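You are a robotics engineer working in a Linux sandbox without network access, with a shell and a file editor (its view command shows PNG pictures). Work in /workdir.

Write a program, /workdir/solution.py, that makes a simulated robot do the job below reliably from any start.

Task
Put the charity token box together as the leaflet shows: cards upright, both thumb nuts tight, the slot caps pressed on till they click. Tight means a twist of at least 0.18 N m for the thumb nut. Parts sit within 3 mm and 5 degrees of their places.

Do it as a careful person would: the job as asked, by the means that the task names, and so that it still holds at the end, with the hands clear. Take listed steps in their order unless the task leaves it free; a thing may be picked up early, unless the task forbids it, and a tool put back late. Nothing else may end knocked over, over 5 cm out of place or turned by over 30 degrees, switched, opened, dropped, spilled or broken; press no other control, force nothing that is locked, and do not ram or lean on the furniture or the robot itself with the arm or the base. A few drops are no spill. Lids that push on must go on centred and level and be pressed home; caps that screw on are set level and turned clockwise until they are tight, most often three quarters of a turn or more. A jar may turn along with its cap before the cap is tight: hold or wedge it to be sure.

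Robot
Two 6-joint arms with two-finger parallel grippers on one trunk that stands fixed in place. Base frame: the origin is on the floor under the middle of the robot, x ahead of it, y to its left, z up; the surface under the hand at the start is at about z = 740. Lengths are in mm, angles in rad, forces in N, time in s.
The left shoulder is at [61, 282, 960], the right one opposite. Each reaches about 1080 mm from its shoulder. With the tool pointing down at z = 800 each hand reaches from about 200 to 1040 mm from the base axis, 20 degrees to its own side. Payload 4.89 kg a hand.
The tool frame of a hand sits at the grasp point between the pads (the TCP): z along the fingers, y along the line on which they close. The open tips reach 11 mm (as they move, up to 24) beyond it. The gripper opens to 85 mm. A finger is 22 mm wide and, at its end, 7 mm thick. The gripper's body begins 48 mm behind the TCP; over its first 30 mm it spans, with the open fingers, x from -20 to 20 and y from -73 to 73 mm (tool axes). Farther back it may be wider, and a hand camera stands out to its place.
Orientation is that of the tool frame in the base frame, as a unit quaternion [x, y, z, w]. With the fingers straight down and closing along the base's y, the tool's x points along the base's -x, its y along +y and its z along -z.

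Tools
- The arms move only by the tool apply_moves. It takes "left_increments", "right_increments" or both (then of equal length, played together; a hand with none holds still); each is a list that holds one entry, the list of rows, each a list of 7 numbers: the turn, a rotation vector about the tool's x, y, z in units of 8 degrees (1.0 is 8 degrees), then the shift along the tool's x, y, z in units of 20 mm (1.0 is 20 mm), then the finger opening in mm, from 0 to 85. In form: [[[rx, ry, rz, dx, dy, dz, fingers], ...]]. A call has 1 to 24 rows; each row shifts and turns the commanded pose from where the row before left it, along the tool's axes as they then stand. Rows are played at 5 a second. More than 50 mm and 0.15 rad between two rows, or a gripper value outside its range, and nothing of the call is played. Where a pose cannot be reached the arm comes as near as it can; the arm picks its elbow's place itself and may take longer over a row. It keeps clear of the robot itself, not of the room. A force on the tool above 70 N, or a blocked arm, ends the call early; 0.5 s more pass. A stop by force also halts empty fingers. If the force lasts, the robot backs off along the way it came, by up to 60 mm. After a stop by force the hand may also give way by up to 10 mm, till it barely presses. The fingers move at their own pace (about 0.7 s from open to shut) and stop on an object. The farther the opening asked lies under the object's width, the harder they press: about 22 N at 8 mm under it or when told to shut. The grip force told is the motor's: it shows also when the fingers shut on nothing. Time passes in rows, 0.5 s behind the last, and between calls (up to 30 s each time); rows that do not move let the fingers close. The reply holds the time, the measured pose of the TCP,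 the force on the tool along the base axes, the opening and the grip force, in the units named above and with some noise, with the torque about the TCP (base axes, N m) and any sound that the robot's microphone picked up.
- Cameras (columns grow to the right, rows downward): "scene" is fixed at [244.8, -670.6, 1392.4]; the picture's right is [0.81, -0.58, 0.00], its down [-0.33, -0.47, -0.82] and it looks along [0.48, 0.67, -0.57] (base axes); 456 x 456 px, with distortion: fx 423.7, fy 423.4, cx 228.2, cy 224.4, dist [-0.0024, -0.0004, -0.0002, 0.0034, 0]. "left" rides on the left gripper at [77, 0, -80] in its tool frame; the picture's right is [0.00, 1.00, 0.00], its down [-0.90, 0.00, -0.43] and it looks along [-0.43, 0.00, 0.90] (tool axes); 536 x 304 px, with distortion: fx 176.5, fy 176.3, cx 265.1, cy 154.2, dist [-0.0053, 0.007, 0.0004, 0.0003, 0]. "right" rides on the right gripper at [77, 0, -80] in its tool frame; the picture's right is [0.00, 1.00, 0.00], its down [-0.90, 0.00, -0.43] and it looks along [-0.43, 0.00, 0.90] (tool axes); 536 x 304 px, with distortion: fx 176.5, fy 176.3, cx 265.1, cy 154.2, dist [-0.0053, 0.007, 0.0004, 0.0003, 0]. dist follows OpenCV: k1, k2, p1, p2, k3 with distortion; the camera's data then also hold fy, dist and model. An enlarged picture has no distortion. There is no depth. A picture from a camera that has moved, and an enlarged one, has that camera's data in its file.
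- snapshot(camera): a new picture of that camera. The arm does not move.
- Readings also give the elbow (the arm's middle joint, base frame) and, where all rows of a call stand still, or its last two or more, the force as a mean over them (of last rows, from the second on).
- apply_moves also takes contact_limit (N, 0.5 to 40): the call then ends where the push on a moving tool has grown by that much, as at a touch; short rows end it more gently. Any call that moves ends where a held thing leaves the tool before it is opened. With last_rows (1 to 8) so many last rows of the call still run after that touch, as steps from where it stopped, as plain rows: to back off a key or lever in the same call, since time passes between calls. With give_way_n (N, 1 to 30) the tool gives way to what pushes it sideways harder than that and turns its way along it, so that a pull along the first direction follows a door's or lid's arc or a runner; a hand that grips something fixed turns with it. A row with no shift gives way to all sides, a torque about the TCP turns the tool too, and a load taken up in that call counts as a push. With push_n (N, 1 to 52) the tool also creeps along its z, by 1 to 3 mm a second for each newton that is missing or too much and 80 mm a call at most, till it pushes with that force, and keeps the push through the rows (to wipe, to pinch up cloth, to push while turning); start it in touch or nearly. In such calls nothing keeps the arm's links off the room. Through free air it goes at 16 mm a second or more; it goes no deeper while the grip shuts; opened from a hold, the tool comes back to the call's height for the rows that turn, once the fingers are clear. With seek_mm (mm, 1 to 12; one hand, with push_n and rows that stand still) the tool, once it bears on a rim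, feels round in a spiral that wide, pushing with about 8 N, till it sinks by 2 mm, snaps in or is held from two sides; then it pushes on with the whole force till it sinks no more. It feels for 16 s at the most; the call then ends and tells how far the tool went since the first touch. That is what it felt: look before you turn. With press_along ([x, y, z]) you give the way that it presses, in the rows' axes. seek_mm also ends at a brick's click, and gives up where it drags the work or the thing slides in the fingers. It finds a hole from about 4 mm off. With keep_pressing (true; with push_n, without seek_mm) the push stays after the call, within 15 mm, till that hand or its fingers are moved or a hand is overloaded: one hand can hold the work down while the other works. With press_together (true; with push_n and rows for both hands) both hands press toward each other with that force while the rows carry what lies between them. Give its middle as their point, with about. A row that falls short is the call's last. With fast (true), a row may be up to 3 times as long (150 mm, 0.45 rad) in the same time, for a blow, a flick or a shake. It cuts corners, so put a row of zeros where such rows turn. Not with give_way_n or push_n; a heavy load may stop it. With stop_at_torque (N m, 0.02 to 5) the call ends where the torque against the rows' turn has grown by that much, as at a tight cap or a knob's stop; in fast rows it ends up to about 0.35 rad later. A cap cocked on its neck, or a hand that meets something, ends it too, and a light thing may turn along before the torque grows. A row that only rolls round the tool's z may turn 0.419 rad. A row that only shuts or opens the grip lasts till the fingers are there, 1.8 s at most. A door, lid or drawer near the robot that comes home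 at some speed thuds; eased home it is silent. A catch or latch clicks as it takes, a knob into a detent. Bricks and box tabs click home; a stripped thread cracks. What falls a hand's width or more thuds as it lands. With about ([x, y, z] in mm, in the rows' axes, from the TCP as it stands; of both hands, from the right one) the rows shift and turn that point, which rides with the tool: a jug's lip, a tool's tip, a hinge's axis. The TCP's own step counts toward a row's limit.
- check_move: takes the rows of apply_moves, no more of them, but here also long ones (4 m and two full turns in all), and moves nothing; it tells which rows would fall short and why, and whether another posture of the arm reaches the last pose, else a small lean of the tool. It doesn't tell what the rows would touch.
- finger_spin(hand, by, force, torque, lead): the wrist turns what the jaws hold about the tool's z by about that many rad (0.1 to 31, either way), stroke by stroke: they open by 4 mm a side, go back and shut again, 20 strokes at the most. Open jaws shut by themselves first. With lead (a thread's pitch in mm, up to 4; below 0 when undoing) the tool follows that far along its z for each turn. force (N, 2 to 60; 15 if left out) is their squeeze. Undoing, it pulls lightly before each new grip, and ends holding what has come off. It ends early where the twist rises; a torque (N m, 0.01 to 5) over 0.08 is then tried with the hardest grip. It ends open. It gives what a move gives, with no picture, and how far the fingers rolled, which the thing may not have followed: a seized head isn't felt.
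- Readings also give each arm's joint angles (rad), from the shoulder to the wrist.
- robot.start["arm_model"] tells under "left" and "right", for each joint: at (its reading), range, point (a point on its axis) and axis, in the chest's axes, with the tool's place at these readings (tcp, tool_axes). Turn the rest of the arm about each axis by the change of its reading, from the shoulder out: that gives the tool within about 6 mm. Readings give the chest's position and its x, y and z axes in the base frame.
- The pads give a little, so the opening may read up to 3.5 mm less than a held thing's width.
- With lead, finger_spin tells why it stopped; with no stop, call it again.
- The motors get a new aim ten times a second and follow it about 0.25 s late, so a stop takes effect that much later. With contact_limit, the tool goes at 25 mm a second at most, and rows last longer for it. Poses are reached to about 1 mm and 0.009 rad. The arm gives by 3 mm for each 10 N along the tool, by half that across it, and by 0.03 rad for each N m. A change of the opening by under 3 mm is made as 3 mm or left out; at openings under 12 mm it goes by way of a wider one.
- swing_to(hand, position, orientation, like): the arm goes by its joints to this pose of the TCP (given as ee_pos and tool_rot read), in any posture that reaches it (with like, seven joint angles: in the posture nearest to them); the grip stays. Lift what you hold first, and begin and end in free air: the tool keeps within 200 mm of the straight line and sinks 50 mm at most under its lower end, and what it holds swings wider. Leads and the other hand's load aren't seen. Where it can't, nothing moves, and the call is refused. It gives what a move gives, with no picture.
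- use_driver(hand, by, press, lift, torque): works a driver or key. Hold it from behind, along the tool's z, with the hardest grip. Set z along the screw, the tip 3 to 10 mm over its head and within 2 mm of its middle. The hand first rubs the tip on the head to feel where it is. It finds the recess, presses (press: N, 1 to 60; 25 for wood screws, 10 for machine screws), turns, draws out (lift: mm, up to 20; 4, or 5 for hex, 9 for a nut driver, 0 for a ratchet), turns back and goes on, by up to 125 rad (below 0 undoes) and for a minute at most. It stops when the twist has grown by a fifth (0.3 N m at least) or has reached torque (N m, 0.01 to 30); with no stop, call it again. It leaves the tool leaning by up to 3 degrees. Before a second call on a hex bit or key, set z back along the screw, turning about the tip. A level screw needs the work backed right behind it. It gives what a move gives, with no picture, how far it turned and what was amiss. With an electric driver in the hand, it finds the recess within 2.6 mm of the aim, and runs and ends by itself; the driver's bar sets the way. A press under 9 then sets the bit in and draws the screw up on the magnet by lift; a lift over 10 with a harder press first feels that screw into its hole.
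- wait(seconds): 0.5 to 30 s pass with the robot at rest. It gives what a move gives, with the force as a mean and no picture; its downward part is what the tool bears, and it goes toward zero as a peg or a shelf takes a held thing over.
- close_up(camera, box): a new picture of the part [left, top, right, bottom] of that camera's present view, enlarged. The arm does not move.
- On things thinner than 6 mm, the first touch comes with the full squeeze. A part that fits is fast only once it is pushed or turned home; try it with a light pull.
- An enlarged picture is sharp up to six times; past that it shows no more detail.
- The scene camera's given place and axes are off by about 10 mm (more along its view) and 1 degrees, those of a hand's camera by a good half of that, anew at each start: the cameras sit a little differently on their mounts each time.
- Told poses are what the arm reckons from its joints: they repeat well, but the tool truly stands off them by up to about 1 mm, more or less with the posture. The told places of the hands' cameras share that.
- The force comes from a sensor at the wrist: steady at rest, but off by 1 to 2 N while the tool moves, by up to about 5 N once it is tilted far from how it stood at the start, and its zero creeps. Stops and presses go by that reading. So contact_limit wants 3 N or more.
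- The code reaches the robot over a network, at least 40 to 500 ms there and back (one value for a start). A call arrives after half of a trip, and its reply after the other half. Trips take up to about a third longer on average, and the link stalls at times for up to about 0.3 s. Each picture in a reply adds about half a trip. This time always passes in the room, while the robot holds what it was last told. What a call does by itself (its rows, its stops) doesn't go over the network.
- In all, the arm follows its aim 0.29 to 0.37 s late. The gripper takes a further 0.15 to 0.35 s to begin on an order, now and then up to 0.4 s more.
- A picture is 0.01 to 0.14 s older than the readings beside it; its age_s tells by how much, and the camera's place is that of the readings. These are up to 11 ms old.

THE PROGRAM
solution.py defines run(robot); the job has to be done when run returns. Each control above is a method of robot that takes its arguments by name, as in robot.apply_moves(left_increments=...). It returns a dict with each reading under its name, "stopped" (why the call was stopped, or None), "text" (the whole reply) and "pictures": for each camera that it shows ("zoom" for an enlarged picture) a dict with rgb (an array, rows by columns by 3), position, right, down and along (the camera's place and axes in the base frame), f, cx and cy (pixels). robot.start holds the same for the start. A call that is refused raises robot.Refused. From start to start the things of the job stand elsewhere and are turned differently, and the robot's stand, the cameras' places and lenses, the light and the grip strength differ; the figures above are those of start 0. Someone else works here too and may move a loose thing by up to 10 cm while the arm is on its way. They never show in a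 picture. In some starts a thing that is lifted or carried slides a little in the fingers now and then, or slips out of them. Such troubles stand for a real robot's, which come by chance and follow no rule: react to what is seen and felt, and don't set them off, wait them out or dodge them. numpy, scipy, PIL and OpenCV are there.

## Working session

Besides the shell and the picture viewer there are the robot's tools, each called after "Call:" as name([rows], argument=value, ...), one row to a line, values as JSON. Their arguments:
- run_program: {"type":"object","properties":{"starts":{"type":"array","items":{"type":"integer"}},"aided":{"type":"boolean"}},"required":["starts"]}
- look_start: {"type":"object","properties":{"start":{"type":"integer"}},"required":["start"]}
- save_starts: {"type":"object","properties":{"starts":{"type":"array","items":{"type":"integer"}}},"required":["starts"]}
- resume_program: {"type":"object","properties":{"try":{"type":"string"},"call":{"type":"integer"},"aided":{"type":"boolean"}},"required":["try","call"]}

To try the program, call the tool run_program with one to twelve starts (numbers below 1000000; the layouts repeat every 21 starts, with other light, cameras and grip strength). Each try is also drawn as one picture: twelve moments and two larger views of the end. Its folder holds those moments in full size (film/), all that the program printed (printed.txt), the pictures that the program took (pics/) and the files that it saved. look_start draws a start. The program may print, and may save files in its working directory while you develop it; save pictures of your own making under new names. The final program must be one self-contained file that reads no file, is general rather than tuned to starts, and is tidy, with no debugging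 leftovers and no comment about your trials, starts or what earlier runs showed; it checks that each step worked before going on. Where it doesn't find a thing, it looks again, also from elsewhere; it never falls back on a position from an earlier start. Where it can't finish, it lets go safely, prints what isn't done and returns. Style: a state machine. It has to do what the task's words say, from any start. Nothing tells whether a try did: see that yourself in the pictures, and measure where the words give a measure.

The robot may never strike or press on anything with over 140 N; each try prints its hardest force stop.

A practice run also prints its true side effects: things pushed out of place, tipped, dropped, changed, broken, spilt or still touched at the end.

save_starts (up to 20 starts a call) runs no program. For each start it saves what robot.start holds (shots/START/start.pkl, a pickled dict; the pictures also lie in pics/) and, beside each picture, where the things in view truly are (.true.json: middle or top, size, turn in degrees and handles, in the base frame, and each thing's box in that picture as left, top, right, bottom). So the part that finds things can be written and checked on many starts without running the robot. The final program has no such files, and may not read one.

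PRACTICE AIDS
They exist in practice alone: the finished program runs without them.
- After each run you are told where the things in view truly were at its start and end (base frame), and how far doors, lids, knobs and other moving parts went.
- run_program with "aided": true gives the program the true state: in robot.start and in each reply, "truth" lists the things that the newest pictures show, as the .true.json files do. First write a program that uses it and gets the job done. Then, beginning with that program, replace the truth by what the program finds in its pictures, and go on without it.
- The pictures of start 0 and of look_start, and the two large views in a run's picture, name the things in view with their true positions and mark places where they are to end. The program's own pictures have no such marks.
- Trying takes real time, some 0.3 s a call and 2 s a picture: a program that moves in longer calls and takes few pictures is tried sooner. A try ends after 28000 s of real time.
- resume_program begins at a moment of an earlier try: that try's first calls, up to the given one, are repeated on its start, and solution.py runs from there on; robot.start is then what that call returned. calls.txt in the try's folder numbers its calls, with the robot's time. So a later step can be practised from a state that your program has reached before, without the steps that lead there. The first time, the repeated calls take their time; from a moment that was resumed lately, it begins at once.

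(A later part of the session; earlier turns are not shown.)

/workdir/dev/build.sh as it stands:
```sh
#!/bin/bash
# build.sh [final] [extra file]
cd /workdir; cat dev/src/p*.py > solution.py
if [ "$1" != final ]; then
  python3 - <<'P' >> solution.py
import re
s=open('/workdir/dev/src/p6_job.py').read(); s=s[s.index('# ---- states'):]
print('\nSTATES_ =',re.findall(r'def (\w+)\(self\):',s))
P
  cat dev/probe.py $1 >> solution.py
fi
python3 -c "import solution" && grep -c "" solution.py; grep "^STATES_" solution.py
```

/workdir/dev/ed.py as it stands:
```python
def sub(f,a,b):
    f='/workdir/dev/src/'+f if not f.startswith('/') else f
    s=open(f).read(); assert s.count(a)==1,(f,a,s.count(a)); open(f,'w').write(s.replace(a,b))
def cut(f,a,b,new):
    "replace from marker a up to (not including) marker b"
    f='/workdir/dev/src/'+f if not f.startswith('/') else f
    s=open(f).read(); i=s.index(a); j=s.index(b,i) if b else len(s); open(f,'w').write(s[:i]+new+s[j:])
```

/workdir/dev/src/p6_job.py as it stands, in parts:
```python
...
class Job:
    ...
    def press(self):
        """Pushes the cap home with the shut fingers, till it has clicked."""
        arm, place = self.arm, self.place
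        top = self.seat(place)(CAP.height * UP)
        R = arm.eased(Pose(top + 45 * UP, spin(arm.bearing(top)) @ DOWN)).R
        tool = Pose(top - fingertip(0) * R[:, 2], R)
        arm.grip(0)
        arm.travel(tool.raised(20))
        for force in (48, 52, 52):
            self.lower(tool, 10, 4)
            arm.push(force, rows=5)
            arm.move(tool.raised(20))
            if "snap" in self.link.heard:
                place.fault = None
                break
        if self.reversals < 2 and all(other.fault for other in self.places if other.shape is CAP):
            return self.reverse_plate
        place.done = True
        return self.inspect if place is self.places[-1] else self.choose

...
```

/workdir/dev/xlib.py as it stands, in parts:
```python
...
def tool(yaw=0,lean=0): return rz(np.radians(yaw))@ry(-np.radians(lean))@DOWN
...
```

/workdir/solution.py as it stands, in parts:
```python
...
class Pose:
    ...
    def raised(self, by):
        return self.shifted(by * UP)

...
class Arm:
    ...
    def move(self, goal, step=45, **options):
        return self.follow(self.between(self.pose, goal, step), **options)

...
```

```bash
cd /workdir && cat dev/src/p4_vision.py; cat dev/probe.py
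```

```text
# ------------------------------------------------------------------------------------ vision

CELL = 2.0      # side of a cell in maps of the table, whose rows run along y and columns along x
MAP_SIZE = (int((AREA[1] - AREA[0]) / CELL), int((AREA[3] - AREA[2]) / CELL))
MAP_ORIGIN = np.array([AREA[0], AREA[2]])


def fill(image, corners, value):
    corners = np.clip(corners[hull(corners)], -1e4, 1e4)
    cv2.fillConvexPoly(image, np.int32(np.round(corners * 16)), value, shift=4)


def disc(radius):
    return cv2.getStructuringElement(cv2.MORPH_ELLIPSE, (2 * int(radius) + 1,) * 2)


def sample(image, pixels):
    pixels = np.float32(pixels)
    return cv2.remap(image, pixels[..., 0], pixels[..., 1], cv2.INTER_LINEAR,
                     borderMode=cv2.BORDER_REPLICATE)


class View:
    """An enlarged picture of a hand camera."""

    def __init__(self, arm, picture):
        self.arm, self.tool, self.opening = arm, arm.pose, arm.read("opening")
        self.rgb = np.float32(picture["rgb"])
        axes = np.transpose([picture["right"], picture["down"], picture["along"]])
        self.told = Pose(picture["position"], turn(rotvec(axes)))
        self.f = picture["f"]
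        self.centre = np.array([picture["cx"], picture["cy"]]) - 0.5
        self.free = self.unhidden()
        self.tones = None

    @property
    def camera(self):
        return self.told @ self.arm.mount

    def project(self, points):
        rays = self.camera.inverse()(points)
        return rays[..., :2] / np.maximum(rays[..., 2:], 1) * self.f + self.centre

    def scale(self, points):
        """Pixels to a millimetre at the points."""
        return self.f / np.maximum(self.camera.inverse()(points)[..., 2], 20)

    def shows(self, point):
        return sample(self.free, self.project(point)[None, None])[0, 0] > 0.9

    def unhidden(self):
        """1 where the picture is not taken up by the hand itself."""
        free = np.ones(self.rgb.shape[:2], np.float32)
        for ranges in finger_blocks(self.opening) + BODY_BLOCKS[:2]:
            fill(free, self.project(self.tool(block(*ranges))), 0)
        free[[0, -1]] = free[:, [0, -1]] = 0
        return cv2.erode(free, disc(3 + self.f / 100))

    def without(self, solids):
        """The same view with what the solids cover left out."""
        view, covered = copy(self), np.zeros_like(self.free)
        for corners in solids:
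            fill(covered, self.project(corners), 1)
        view.free = self.free * (1 - cv2.dilate(covered, disc(5)))
        return view

    def from_above(self, image, height):
        """The image as a map of the level at that height."""
        axes = self.camera.R.T
        origin = axes @ (np.r_[MAP_ORIGIN, height] - self.camera.p)
        lens = np.array([[self.f, 0, self.centre[0]], [0, self.f, self.centre[1]], [0, 0, 1]])
        return cv2.warpPerspective(image, lens @ np.c_[axes[:, :2] * CELL, origin], MAP_SIZE,
                                   flags=cv2.INTER_LINEAR | cv2.WARP_INVERSE_MAP)

    def mask(self, colour):
        """1 where the picture has the colour."""
        if self.tones is None:
            r, g, b = np.log(cv2.GaussianBlur(self.rgb, (0, 0), 1) + 6).transpose(2, 0, 1)
            tones = np.dstack([r - g, b - g, (r + g + b) / 3])
            spots = self.project(block(range(660, 1080, 8), range(-500, 560, 8), [TABLE]))[None]
            table = sample(tones, spots)[sample(self.free, spots) > 0.9]
            if len(table):
                warm = table[:, 0] - table[:, 1]
                tones -= np.median(table[abs(warm - np.percentile(warm, 70)) < 0.06], axis=0)
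            self.tones = tones.transpose(2, 0, 1)
        mask = np.uint8(COLOURS[colour][0](*self.tones))
        if colour in ("clear", "white"):    # the table shows through tubes and the plate's holes
            mask = cv2.morphologyEx(cv2.morphologyEx(mask, cv2.MORPH_OPEN, disc(1)),
                                    cv2.MORPH_CLOSE, disc(self.f / 14))
        return np.float32(mask)

    def trace(self, contour, pose):
        """The contour's points in sight, their outward normals and how many points it has."""
        corners = contour.points
        if not contour.face:
            corners = corners[hull(self.project(pose(corners)))]
        corners = np.r_[corners, corners[:1]]
        pixels = self.project(pose(corners))
        sides = np.diff(pixels, axis=0)
        lengths = np.linalg.norm(sides, axis=1) + 1e-9
        run = np.r_[0, np.cumsum(lengths)]
        count = int(np.clip(run[-1] / 5, 8, 300))
        at = (np.arange(count) + 0.5) * run[-1] / count
        side = np.searchsorted(run, at) - 1
        share = ((at - run[side]) / lengths[side])[:, None]
        points = corners[side] * (1 - share) + corners[side + 1] * share
        winding = np.sign(cv2.contourArea(np.float32(pixels), oriented=True))
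        normals = sides[side, ::-1] * [1, -1] / lengths[side, None] * winding * contour.sign
        view = self if contour.beside is None else self.without([pose(contour.beside)])
        seen = sample(view.free, self.project(pose(points))[None])[0] > 0.9
        if contour.face:
            sight = pose.inverse()(self.camera.p) - points
            seen &= contour.face * sight[:, 2] > 0.25 * np.linalg.norm(sight, axis=1)
        return points[seen], normals[seen], count

    def edges(self, pixels, normals, tint, reach):
        """Where the tint falls off along each normal within reach, and whether it does."""
        offsets = np.arange(-np.ceil(reach) - 4, np.ceil(reach) + 4.1, 0.5)
        lines = pixels[:, None] + offsets[:, None] * normals[:, None]
        aside = (normals[:, ::-1] * [1.3, -1.3])[:, None]
        profile = np.mean([sample(self.rgb, lines + k * aside) for k in (-1, 0, 1)], axis=0)
        fall = -8 * ndimage.gaussian_filter1d(np.log(profile + 6) @ tint, 2.5, axis=1, order=1)
        each = np.arange(len(pixels))
        near = np.where(abs(offsets) <= reach, 1 - 0.5 * (offsets / reach) ** 2, 0)
        rough = np.argmax(np.sqrt(np.maximum(fall, 0)) * near, axis=1)
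        slope = ndimage.gaussian_filter1d(profile, 2, axis=1, order=1)
        change = np.einsum("nsc,nc->ns", slope, slope[each, rough])
        window = abs(np.arange(len(offsets)) - rough[:, None]) <= 4
        peak = np.clip(np.argmax(np.where(window, change, -np.inf), axis=1), 1, len(offsets) - 2)
        before, top, after = (change[each, peak + k] for k in (-1, 0, 1))
        bend = np.minimum(before - 2 * top + after, -1e-9)
        shift = offsets[peak] + np.clip(0.25 * (before - after) / bend, -0.5, 0.5)
        found = (fall[each, rough] > 0.22) & (top >= before) & (top >= after)
        return pixels + shift[:, None] * normals, found


SURE = 0.5                                      # share of matching contour that confirms a fit
ON_TABLE = (30, 30, 0.05, 1e-4, 1e-4, 0.3)      # how far shifts and turns may be off in a fit
FREE = (10, 10, 10, 0.3, 0.3, 0.3)


def level(shift):
    """The slack for a level part of the box whose ends may be off by that much."""
    return shift, shift, 0.05, 1e-4, 1e-4, shift / 150


def fit(views, shape, colour, guess, reach, slack=ON_TABLE, frame=None, calibrate=None):
    """Moves the guess till the shape's contours lie on the pictures' edges.

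    The edges are sought up to `reach` mm away. `slack` holds the spread of the guess along and
    about the axes of `frame`. With an arm as `calibrate`, its camera's mount is fitted as well.
    Returns the pose and the share of the contours in sight that found an edge.
    """
    frame = frame or Pose(guess.p)
    slack = np.r_[slack, [15, 15, 15, 0.02, 0.02, 0.02] if calibrate else []]
    local, mount = frame.inverse() @ guess, calibrate.mount if calibrate else None

    def posed(x):
        change = x * slack
        if calibrate:
            calibrate.mount = mount @ Pose(change[6:9], turn(change[9:]))
        return frame @ Pose(change[:3], turn(change[3:6])) @ local

    def misses(x):
        pose = posed(x)
        return np.concatenate([np.sum((view.project(pose(points)) - edges) * normals, axis=1)
                               for view, points, edges, normals in matches])

    x = np.zeros(len(slack))
    for distance in (reach, reach, reach / 2, reach / 4, 0, 0):
        pose, matches, found, scales, whole = posed(x), [], [], [], 0
        for view in views:
            traces = [view.trace(contour, pose) for contour in shape.contours]
            if any(len(points) for points, _, _ in traces):
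                whole += sum(count for _, _, count in traces)
            for contour, (points, normals, _) in zip(shape.contours, traces):
                if len(points):
                    scale = view.scale(pose(points))
                    edges, good = view.edges(view.project(pose(points)), normals,
                                             contour.tint or COLOURS[colour][1],
                                             np.clip(distance * scale.mean(), 3, 50))
                    matches.append((view, points, edges, normals))
                    found.append(good)
                    scales.append(scale)
        if not matches:
            return guess, 0.0
        found, scales = np.concatenate(found), np.concatenate(scales)
        spread = np.hypot(0.5, 0.2 * scales)
        for width in (distance / 2, distance / 4, distance / 8):
            miss = misses(x)
            slopes = np.transpose([misses(x + 1e-3 * e) - miss for e in np.eye(len(x))]) / 1e-3
            weight = found / (1 + (miss / np.hypot(spread, width * scales)) ** 2) ** 2
            weighted = slopes.T * weight / (2 * spread) ** 2
            x -= np.linalg.solve(weighted @ slopes + np.eye(len(x)), weighted @ miss + x)
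    return posed(x), np.sum(found & (abs(misses(x)) < 2.5 * spread)) / max(len(found), 0.3 * whole)


def footprint(views, colour, heights):
    """A map of where the views show the colour at all the heights, and one of what they see."""
    hits = seen = 0
    for view in views:
        mask = view.mask(colour)
        visible = np.min([view.from_above(view.free, z) for z in heights], axis=0) > 0.9
        hits += visible * np.min([view.from_above(mask, z) for z in heights], axis=0)
        seen += visible
    return np.float32(hits / np.maximum(seen, 1)), np.float32(seen > 0)


def table_top(views):
    """A map of the table top."""
    bare = np.uint8(footprint(views, "table", [TABLE])[0] > 0.6)
    labels, count = ndimage.label(cv2.morphologyEx(bare, cv2.MORPH_OPEN, disc(4)))
    table = np.zeros_like(bare)
    if count:
        largest = 1 + np.argmax(np.bincount(labels.ravel())[1:])
        fill(table, np.argwhere(labels == largest)[:, ::-1], 1)
    return table > 0


def likely_places(views, on_table, shape, colour, count=6):
    """The places on the table where the colour best fills the shape's outline, best first."""
    low = max(shape.rest + 0.2 * shape.height, 20 * (shape is CARD))
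    hits, seen = footprint(views, colour, TABLE + np.array([low, shape.rest + 0.9 * shape.height]))
    radius = np.linalg.norm(shape.outline, axis=1).max()
    half = int(radius / CELL) + 8
    left, top, width, height = cv2.boundingRect(np.uint8(on_table & (hits > 0.3)))
    if not width:
        return []
    corner = np.maximum([left - 8, top - 8], 0)
    crop = np.s_[corner[1]:top + height + 8, corner[0]:left + width + 8]
    hits, seen = (hits * on_table)[crop], seen[crop]
    yaws = [0.0] if shape.round else np.linspace(0, np.pi, 30, endpoint=False)
    best, best_yaw = np.zeros(hits.shape), np.zeros(hits.shape)
    for yaw in yaws:
        inside = np.zeros((2 * half + 1,) * 2, np.uint8)
        fill(inside, shape.outline @ spin(yaw)[:2, :2].T / CELL + half, 1)
        around = cv2.dilate(inside, disc(6)) - cv2.dilate(inside, disc(2))
        means = []
        for stencil in (np.float32(inside), np.float32(around)):
            total, sight = (cv2.filter2D(image, -1, stencil / stencil.sum(),
                                         borderType=cv2.BORDER_CONSTANT) for image in (hits, seen))
            means.append(total / np.maximum(sight, 0.7))
        score = means[0] - means[1]
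        best_yaw[score > best] = yaw
        best = np.maximum(best, score)
    places = []
    while len(places) < count and best.max() > 0.15:
        row, column = np.unravel_index(np.argmax(best), best.shape)
        middle = MAP_ORIGIN + CELL * (corner + [column, row])
        places.append(Pose([*middle, TABLE + shape.rest], spin(best_yaw[row, column])))
        cv2.circle(best, (int(column), int(row)), int(min(1.2 * radius, 50) / CELL), 0, -1)
    return places


def darkness(views, pose, points):
    """How dark the views are where they see these points of a part."""
    spots = [(view, view.project(pose(points))[None]) for view in views]
    return -np.average([sample(view.rgb, at).max(axis=-1) for view, at in spots],
                       weights=[sample(view.free, at) + 1e-6 for view, at in spots])


def print_on_top(views, pose):
    """How much more print a card shows where its text should be than where it should be blank."""
    heights, ink = [24, 26, 28, 37, 39, 41, *range(7, 18, 2)], 0
    for view in views:
        sight = pose.inverse()(view.camera.p)
        facing = sight[1] / np.linalg.norm(sight)
        lines = block(range(-17, 18), [2 * np.sign(facing)], heights).reshape(35, -1, 3)
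        at = view.project(pose(lines))
        steps = np.abs(np.diff(np.log(sample(view.rgb, at) + 6), axis=0)).sum(axis=-1)
        ink += abs(facing) * np.sum(steps * sample(view.free, at)[1:], axis=0)
    return ink[:6].sum() - ink[6:].sum()


def oriented(views, shape, pose):
    """The pose, turned so that the shape's slots or print lie where the pictures show them."""
    if shape is CAP:
        slot = block(range(-14, 15, 2), [0], [CAP.height * (pose.R[2, 2] > 0)])
        rating, turns = partial(darkness, points=slot), np.outer(deg(range(0, 180, 4)), UP)
    elif shape is BASE:
        slots = block(np.add.outer([*ROW.values()], range(-20, 21, 4)).flat, [CARD_LINE], [RIM - 2])
        rating, turns = partial(darkness, points=slots), [0 * UP, np.pi * UP]
    elif shape is CARD:
        rating, turns = print_on_top, np.outer(range(4), [0, np.pi / 2, 0])
    elif shape is PLATE:    # its ends look alike: the one to the far right is taken for the right
        rating, turns = lambda _, way: way.R[0, 0] - way.R[1, 0], [0 * UP, np.pi * UP]
    else:
        return pose
    return max((pose @ shape.turned(by) for by in turns), key=partial(rating, views))


def find(views, table, shape, colour):
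    """All the poses at which the views show such a part standing on the table, surest first."""
    found = []
    for guess in likely_places(views, table, shape, colour):
        pose, _ = fit(views, shape, colour, guess, 10)
        pose = pose if shape is CARD else oriented(views, shape, pose)
        found.append(fit(views, shape, colour, pose, 3))
    return [pose for pose, support in sorted(found, key=lambda f: -f[1]) if support >= SURE]


def refit(views, part, reach):
    """The part's pose and its support, where it has at most been pushed a little."""
    endless = part.shape.ways == ANY_YAW and abs(part.pose.R[2, 2]) > 0.9
    return fit(views, part.shape, part.colour, part.pose, reach,
               (*ON_TABLE[:5], 1e-4 if endless else 0.3), Pose(part.middle))


def patches(views, where, part, height):
    """The patches of the part's colour at a height: their places and the share of its size."""
    hits = footprint(views, part.colour, [height + 10])[0] * where
    labels, count = ndimage.label(cv2.morphologyEx(np.uint8(hits > 0.25), cv2.MORPH_OPEN, disc(1)))
    numbers = range(1, count + 1)
    size = 0.7 * part.shape.height * np.ptp(part.shape.outline) / CELL ** 2
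    return [(np.r_[MAP_ORIGIN + CELL * np.flip(middle), height], area / size)
            for middle, area in zip(ndimage.center_of_mass(hits ** 3, labels, numbers),
                                    ndimage.sum(hits ** 2, labels, numbers)) if area > 0.1 * size]


def tumbled(views, shape, colour, near, seed):
    """The pose near a point, at any attitude, that best fills the colour's patches."""
    random, count = np.random.default_rng(seed), 2400
    rim = shape.corners[::4 if shape.round else 1] - shape.middle
    points = np.r_[0.95 * rim, 0.8 * rim, 0.5 * rim]
    masks = [cv2.GaussianBlur((2 * view.mask(colour) - 1) * view.free, (0, 0), 2) for view in views]
    p = near + random.uniform([-25, -25, 0], [25, 25, 60], (count, 3))
    R = Rotation.from_quat(random.normal(size=(count, 4))).as_matrix()
    if shape is PLATE:
        R = turn(np.outer(random.uniform(0, np.pi, count), UP))
    for scatter in np.geomspace(12, 1, 9):
        world = points @ R.transpose(0, 2, 1) + p[:, None]
        score = 0
        for view, mask in zip(views, masks):
            pixels = view.project(world)
            about = (pixels - pixels.mean(axis=1, keepdims=True)) / view.scale(p)[:, None, None]
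            area = np.sqrt(np.abs(np.linalg.det(about.transpose(0, 2, 1) @ about)))
            score = score + area * sample(mask, pixels).mean(axis=1)
        score[world[..., 2].min(axis=1) < TABLE - 3] = -np.inf
        best = np.argsort(-score)[np.arange(count) % 80]
        noise = random.normal(size=(2, count, 3)) * np.linspace(0, scatter, count)[:, None]
        p = p[best] + noise[0] / 2
        R = turn(noise[1] / np.linalg.norm(rim, axis=1).max()) @ R[best]
    return Pose(p[0], R[0]) @ Pose(-shape.middle)


def settled(shape, pose):
    """The pose, laid squarely on the table where it nearly lies so."""
    ups = [UP] + ([pose.R[2] * [1, 1, 0]] if shape.round else [*np.eye(3)[:2]])
    by = min((swing(pose.R @ up * side, UP) for up in ups for side in (1, -1) if up @ up > 0.5),
             key=np.linalg.norm)
    level = pose @ shape.turned(by @ pose.R)
    gap = level(shape.corners)[:, 2].min() - TABLE
    return level.raised(-gap) if np.linalg.norm(by) < deg(6) and gap < 2.5 else pose


def find_fallen(views, table, shape, colour, near):
    """The pose of a part near a point however it lies, and its support."""
    guesses = find(views, table, shape, colour)[:1]
    for seed in range(2):
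        rough = tumbled(views, shape, colour, near, seed)
        ways = [rough, rough @ shape.turned([np.pi, 0, 0])]
        if shape not in (NUT, CAP):     # the others' contours are the same either way up
            ways = [min(ways, key=lambda way: way.tilt)]
        if shape.round:
            ways += [way @ shape.turned(swing(UP, np.sign(way.R[2, 2]) * way.R[2])) for way in ways]
        guesses += ways
    found = []
    for pose in guesses:
        for reach in (8, 3):
            pose, support = fit(views, shape, colour, oriented(views, shape, pose), reach, FREE,
                                Pose(pose(shape.middle)))
        sunk = pose(shape.corners)[:, 2].min() < TABLE - 4
        found.append((settled(shape, pose), support - 0.2 * sunk))
    return max(found, key=lambda f: f[1])



# ======================================================================== dev probe (not final)
import pickle as _pk, time as _time, traceback as _tb, os as _os
np.set_printoptions(precision=2, suppress=True, linewidth=200)
_LOG = None; _S = dict(n=0, job=None, truth={}, fits=[], views=[], quiet=0)
def _log(*a): print(*a, file=_LOG, flush=True)
_call = Link.call
def _lcall(self, name, **k):
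    _S['n'] += 1
    t0 = _time.time(); s0 = self.reading['time_s']
    r = _call(self, name, **k)
    a = _S.setdefault('cost', {}).setdefault(name + ('+' + sorted(k)[-1] if 'push_n' in k else ''), [0, 0, 0]); a[0] += 1; a[1] += round(_time.time() - t0); a[2] += round(self.reading['time_s'] - s0)
    if r.get('truth'): _S['truth'] = r['truth']
    side = k.get('hand') or ('left' if 'left_increments' in k else 'right')
    if name != 'close_up' and (r.get('stopped') or r.get('heard') or name != 'apply_moves' or len(k) > 1):
        extra = ' | '.join(l for l in r['text'].split('\n') if not l.startswith(('time_s', 'left_', 'right_', 'chest', 'left joints', 'right joints', 'truth')))
        extra = extra.replace('the force on the tool changed by as much as was asked; the commanded pose now lies on the row\'s line, as far along as the tool got', 'TOUCH')
        _log(f"    #{_S['n']} {name} t={r['time_s']} {[x for x in k if not x.endswith('increments')]} p={r[side+'_ee_pos']} F={r[side+'_force']} T={r[side+'_torque']} op={r[side+'_opening']} {extra[:400]}")
    return r
Link.call = _lcall
_vinit = View.__init__
def _vi(self, arm, picture):
    _vinit(self, arm, picture); self.n = _S['n']; self.idx = len(_S['views'])
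    _S['views'].append(dict(n=self.n, side=arm.side, pic={**picture, 'rgb': cv2.imencode('.jpg', np.uint8(picture['rgb']), [cv2.IMWRITE_JPEG_QUALITY, 99, cv2.IMWRITE_JPEG_SAMPLING_FACTOR, cv2.IMWRITE_JPEG_SAMPLING_FACTOR_444])[1]}, pos=arm.read('ee_pos'), rot=arm.read('tool_rot'), opening=arm.read('opening'), truth=_S['truth'], state=_S.get('state')))
View.__init__ = _vi
_NAMES = {v: k for k, v in list(globals().items()) if isinstance(v, Shape)}
def _rel(a, b, axes=None):
    A = np.eye(3) if axes is None else axes
    return f"d={(a.p - b.p) @ A} r={np.degrees(rotvec(a.R @ b.R.T) @ A)}"
def _true(shape, colour, pose):
    key = {'CARD': colour + ' cause', 'CAP': colour + ' slot', 'TUBE': 'tube', 'NUT': 'nut', 'PLATE': 'plate', 'BASE': 'base', 'SOCKETS': 'base', 'RACK': 'rack'}[_NAMES[shape]]
    c = pose([0, 0, 69.5 if shape in (BASE, SOCKETS) else shape.height / 2]); T = [t for t in _S['truth'] if key in t['name']]
    if not T: return ''
    t = min(T, key=lambda t: np.linalg.norm(c - t['centre']))
    return f" TRUE-est={(t['centre'] - c).round(1)} yaw{np.degrees(wrap(deg(t['yaw']) - pose.yaw, np.pi)) * (not shape.round):.1f} tilt{t['tilt']}"
_fit = fit
def fit(views, shape, colour, guess, reach, slack=ON_TABLE, frame=None, calibrate=None):
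    pose, s = _fit(views, shape, colour, guess, reach, slack, frame, calibrate)
    if not _S['quiet']:
        _log(f"    fit {_NAMES[shape]} {colour} #{views[-1].n} sup={s:.2f} at={pose.p} {_rel(pose, guess, frame and frame.R)}{_true(shape, colour, pose)}" + (f" mount {calibrate.mount.p} {rotvec(calibrate.mount.R) * 1e3}" if calibrate else ''))
        _S['fits'].append(dict(views=[v.idx for v in views], shape=_NAMES[shape], colour=colour, guess=(guess.p, guess.R), pose=(pose.p, pose.R), reach=reach, slack=slack, frame=frame and (frame.p, frame.R), support=s, state=_S.get('state')))
    return pose, s
def _quiet(f):
    def g(*a, **k):
        _S['quiet'] += 1
        try: return f(*a, **k)
        finally: _S['quiet'] -= 1
    return g
def _nm(p): return f"{_NAMES[p.shape]} {p.colour}"
_notice = _quiet(Job.notice)
def _n(self, views, parts):
    before = {p: p.pose for p in parts}
    seen = _notice(self, views, parts)
    for p in parts:
        if p in seen and before[p] and np.linalg.norm(p.pose.p - before[p].p) > 3: _log(f"    MOVED {_nm(p)} {before[p].p} -> {p.pose.p} tilt {np.degrees(p.pose.tilt):.0f}{_true(p.shape, p.colour, p.pose)}")
        if p not in seen and (not p.pose or any(v.shows(p.middle) for v in views)): _log(f"    {'UNSEEN' if len(views) > 1 or p is self.plan.part else 'unseen'} {_nm(p)} {p.pose and p.pose.p}{p.pose and _true(p.shape, p.colour, p.pose)}")
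    return seen
Job.notice = _n
_ff = _quiet(find_fallen)
def find_fallen(views, table, shape, colour, near):
    t0 = _time.process_time(); pose, s = _ff(views, table, shape, colour, near)
    _log(f"    FALLEN {_NAMES[shape]} {colour} #{views[-1].n} near {near} sup={s:.2f} mid={pose(shape.middle)} tilt {np.degrees(pose.tilt):.0f} cpu {_time.process_time() - t0:.1f}{_true(shape, colour, pose)}")
    _S['fits'].append(dict(views=[v.idx for v in views], shape=_NAMES[shape], colour=colour, near=near, guess=(pose.p, pose.R), pose=(pose.p, pose.R), support=s, state='fallen'))
    return pose, s
_pa = patches
def patches(*a):
    r = _pa(*a); _log('    patches', [(p.round().tolist(), round(float(s), 2)) for p, s in r][:12]); return r
_lr = Relief.low_route
def _route(self, arm, goal):
    t0 = _time.process_time(); r = _lr(self, arm, goal); h = [t(arm.load)[:, 2].min() - TABLE for t in r]
    _log(f"    route {len(r)} rows, heights {np.int32(h[::3]).tolist()} cpu {_time.process_time() - t0:.1f}"); return r
Relief.low_route = _route
_follow = Arm.follow
def _fo(self, poses, **k):
    r = _follow(self, poses, **k); e = np.linalg.norm(self.pose.p - poses[-1].p)
    if not r and e > 3: _log(f"    SHORT {self.side} by {e:.0f} of {poses[-1].p}")
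    return r
Arm.follow = _fo
def _wrap(name):
    f = getattr(Job, name)
    def g(self):
        _S['job'] = self; _S['state'] = name; t0 = _time.process_time()
        if name != 'choose': _log(f"  [{name}] #{_S['n']} t={self.link.reading['time_s']}")
        if name == 'search' and _S['truth']:
            key = {'CARD': 'cause', 'CAP': 'slot', 'TUBE': 'tube', 'NUT': 'nut', 'PLATE': 'plate'}[_NAMES[self.lost.shape]]
            _log('    TRUTH', _nm(self.lost), [(t['name'][:4], t['centre'], t['yaw'], t['tilt']) for t in _S['truth'] if key in t['name']])
        r = f(self)
        if name == 'choose' and r.__name__ == 'locate':
            p = self.plan; t = p.part.pose @ p.grip
            _log(f"== {p.place.name if p.place else 'RELAY ' + _nm(p.part) + ' to ' + str(p.goal.p[:2]) + ' tilt %.0f' % np.degrees(p.goal.tilt)} from {p.part.pose.p} {p.arm.side} lean {np.degrees(lean_of(t.R)):.0f}/{np.degrees(lean_of((p.goal @ p.turn @ p.grip).R)):.0f} w {p.hold.width} cost {p.cost:.0f} cpu {_time.process_time() - t0:.1f}")
        if name == 'choose' and r.__name__ == 'scan': _log(f"== NOPLAN {self.place.name} cpu {_time.process_time() - t0:.1f}")
        return r
    g.__name__ = name; setattr(Job, name, g)
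for _name in STATES_: _wrap(_name)
_run = run
def run(robot):
    global _LOG
    _LOG = open('log.txt', 'w'); t0 = _time.time()
    try: _run(robot)
    except Exception: _log(_tb.format_exc()); print('CRASH', _tb.format_exc()[-600:])
    j = _S['job']; _log(f"END t={j.link.reading['time_s']} calls={_S['n']} views={len(_S['views'])} real={_time.time() - t0:.0f} cpu={_time.process_time():.0f} undone={[p.name for p in j.places if not p.done]}"); _log('COST', _S['cost'])
    _pk.dump(dict(views=_S['views'], fits=_S['fits'], mounts={a.side: (a.mount.p, a.mount.R) for a in j.arms}, start={k: v for k, v in robot.start.items()}), open('data.pkl', 'wb'))
```

```bash
cd /workdir && ls runs | tail -12 && grep -A12 "\[press\]" runs/020_start0/log.txt | cut -c1-420 | head -60; cat dev/st.py; cat dev/sum.sh
```

```text
019_start8
019_start9
020_start0
020_start1
020_start10
020_start12
020_start16
020_start19
020_start26
020_start3
020_start6
020_start8
  [press] #291 t=833.7
    #296 apply_moves t=843.7 ['contact_limit'] p=[816.2, 76.0, 906.3] F=[-0.6, -0.6, 1.9] T=[0.11, -0.1, 0.02] op=0.0 stopped in row 7 (left hand): TOUCH
    #297 apply_moves t=845.6 ['push_n', 'press_along'] p=[816.1, 76.3, 904.9] F=[-9.5, 2.9, 45.8] T=[0.25, 0.15, 0.02] op=0.0 heard: snap
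    SHORT left by 21 of [816.16  75.94 925.5 ]
== yellow cap from [ 933.2  -121.67  739.99] right lean 5/5 w 57 cost 15 cpu 0.1
  [locate] #298 t=846.6
    fit SOCKETS green #302 sup=0.61 at=[795.79   6.92 740.  ] d=[-1.69  0.2   0.  ] r=[-0.   -0.   -0.33] TRUE-est=[ 1.2  0.1 -0.5] yaw0.1 tilt0
  [pick] #302 t=854.2
    fit CAP yellow #304 sup=1.00 at=[ 933.17 -120.59  739.98] d=[ 0.01  0.24 -0.01] r=[-0.    0.   -0.39] TRUE-est=[-0.2 -0.4 -0.5] yaw-0.0 tilt0
    #306 apply_moves t=860.8 ['contact_limit'] p=[932.1, -121.1, 769.1] F=[-0.5, 0.0, 0.3] T=[0.03, -0.08, 0.0] op=75.2 
  [carry] #307 t=862.3
    route 20 rows, heights [13, 52, 79, 129, 152, 153, 156] cpu 0.1
  [align] #308 t=867.3
--
  [press] #318 t=884.6
    #323 apply_moves t=894.3 ['contact_limit'] p=[815.1, 7.6, 907.1] F=[-0.1, -0.1, 1.0] T=[0.01, -0.02, 0.0] op=0.0 stopped in row 8 (right hand): TOUCH
    #324 apply_moves t=896.1 ['push_n', 'press_along'] p=[815.2, 7.7, 905.6] F=[-6.0, -3.1, 45.2] T=[-0.12, 0.31, 0.0] op=0.0 heard: snap
    SHORT right by 20 of [815.48   6.79 925.5 ]
== red cap from [ 768.23 -432.72  740.  ] right lean 0/0 w 57 cost 8 cpu 0.2
  [locate] #325 t=897.2
    SHORT right by 3 of [ 775.3  -438.29  993.2 ]
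    fit SOCKETS green #328 sup=0.65 at=[795.59   7.07 740.  ] d=[-1.89  0.34  0.  ] r=[ 0.   -0.   -0.21]
  [pick] #328 t=900.8
    fit CAP red #330 sup=1.00 at=[ 769.48 -433.66  739.99] d=[ 0.09 -0.38 -0.01] r=[ 0.    0.   -0.07] TRUE-est=[-0.5 -0.3 -0.5] yaw-0.0 tilt0
    #332 apply_moves t=907.9 ['contact_limit'] p=[769.2, -433.7, 768.7] F=[0.2, 0.1, 0.4] T=[0.01, 0.01, 0.01] op=75.2 
  [carry] #333 t=909.4
    route 26 rows, heights [12, 25, 25, 25, 25, 92, 169, 170, 158] cpu 0.2
--
  [press] #344 t=926.6
    #349 apply_moves t=936.1 ['contact_limit'] p=[816.0, -61.4, 906.8] F=[0.1, 0.0, 0.8] T=[0.05, -0.01, 0.0] op=0.0 stopped in row 8 (right hand): TOUCH
    #350 apply_moves t=937.9 ['push_n', 'press_along'] p=[815.5, -61.1, 905.6] F=[-7.6, -3.3, 43.9] T=[-0.08, 0.34, 0.01] op=0.0 heard: snap
    SHORT right by 20 of [815.72 -61.21 925.5 ]
  [finish] #351 t=939.0
END t=942.6 calls=352 views=118 real=2208 cpu=27 undone=[]
COST {'apply_moves': [223, 909, 581], 'close_up': [118, 268, 0], 'apply_moves+seek_mm': [2, 57, 14], 'finger_spin': [6, 930, 330], 'apply_moves+push_n': [1, 6, 2], 'apply_moves+right_increments': [2, 16, 4]}
"per run: the states that were not routine"
import re,glob,sys
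for f in sorted(glob.glob(f'/workdir/runs/{sys.argv[1]}*/log.txt')):
    out=[]; cur=None
    for l in open(f):
        if l.startswith('=='):
            w=l.split(' from ')[0].split(' to ')[0].split(' cpu')[0][3:].replace('tube behind the','T').replace(' card','' if 'behind' in l else ' card').replace('thumb ',''); cur=[w]; out.append(cur)
        m=re.match(r'  \[(\w+)\]',l)
        if m and cur: cur.append(m.group(1))
        if cur and 'left the tool' in l: cur.append('SLIP')
        if cur and 'seek_mm' in l: cur.append('seek')
        if cur and 'MOVED' in l: cur.append('MOVED')
        if cur and 'fit SOCKETS' in l and cur[-1]=='check': cur.append('recheck')
        if cur and re.search('force on the tool (above|over|exceed)|blocked',l): cur.append('FORCE')
        if 'Traceback' in l: out.append(['CRASH'])
    ok={'locate pick carry align insert check','locate pick carry align insert tighten check','locate pick carry align insert check press','locate pick carry set_down','locate pick carry align insert check press finish','locate pick unscrew carry set_down'}
    s='; '.join(c[0]+': '+' '.join(c[1:]).replace('locate pick carry','lpc').replace('align insert','ai') for c in out if ' '.join(c[1:]) not in ok)
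    print(f.split('/')[-2],'|',s[:int(sys.argv[2]) if len(sys.argv)>2 else 900])
#!/bin/bash
# sum.sh NNN : what was unusual in each run of the batch
for d in /workdir/runs/$1_*; do echo "#### $(basename $d) $(cat $d/printed.txt | head -3)"; grep -E "MOVED|UNSEEN|RELAY|TRUTH|\[(search|dropped|recover|give_up)\]|heard: [^s]|stopped in row [0-9]+ \([a-z]+ hand\): ([^Ti]|it[^ ]|it [^s])|Traceback|Error|^END" $d/log.txt | cut -c1-${2:-200} | head -${3:-12}; done
```

```bash
cd /workdir/dev && python3 - <<'E'
from ed import *
sub('src/p6_job.py', """            arm.move(tool.raised(20))
            if "snap" """.rstrip(), """            arm.move(tool.raised(40))       # half of this way only takes the push off the arm
            if "snap" """.rstrip())
E
./build.sh && grep -n "half of this way" ../solution.py
```

```text
1753
STATES_ = ['survey', 'calibrate', 'take_stock', 'choose', 'locate', 'inspect', 'scan', 'search', 'pick', 'carry', 'set_down', 'align', 'insert', 'tighten', 'unscrew', 'check', 'press', 'reverse_plate', 'finish']Traceback (most recent call last):
  File "<stdin>", line 2, in <module>
  File "/workdir/dev/ed.py", line 3, in sub
    s=open(f).read(); assert s.count(a)==1,(f,a,s.count(a)); open(f,'w').write(s.replace(a,b))
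      ~~~~^^^
FileNotFoundError: [Errno 2] No such file or directory: '/workdir/dev/src/src/p6_job.py'
```

```bash
cd /workdir/dev && cat ed.py && python3 - <<'E'
from ed import *
sub('p6_job.py', """            arm.move(tool.raised(20))
            if "snap" """.rstrip(), """            arm.move(tool.raised(40))       # half of this way only takes the push off the arm
            if "snap" """.rstrip())
E
./build.sh && grep -n "half of this way" ../solution.py
```

```text
def sub(f,a,b):
    f='/workdir/dev/src/'+f if not f.startswith('/') else f
    s=open(f).read(); assert s.count(a)==1,(f,a,s.count(a)); open(f,'w').write(s.replace(a,b))
def cut(f,a,b,new):
    "replace from marker a up to (not including) marker b"
    f='/workdir/dev/src/'+f if not f.startswith('/') else f
    s=open(f).read(); i=s.index(a); j=s.index(b,i) if b else len(s); open(f,'w').write(s[:i]+new+s[j:])
1753
STATES_ = ['survey', 'calibrate', 'take_stock', 'choose', 'locate', 'inspect', 'scan', 'search', 'pick', 'carry', 'set_down', 'align', 'insert', 'tighten', 'unscrew', 'check', 'press', 'reverse_plate', 'finish']
1621:            arm.move(tool.raised(40))       # half of this way only takes the push off the arm
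```

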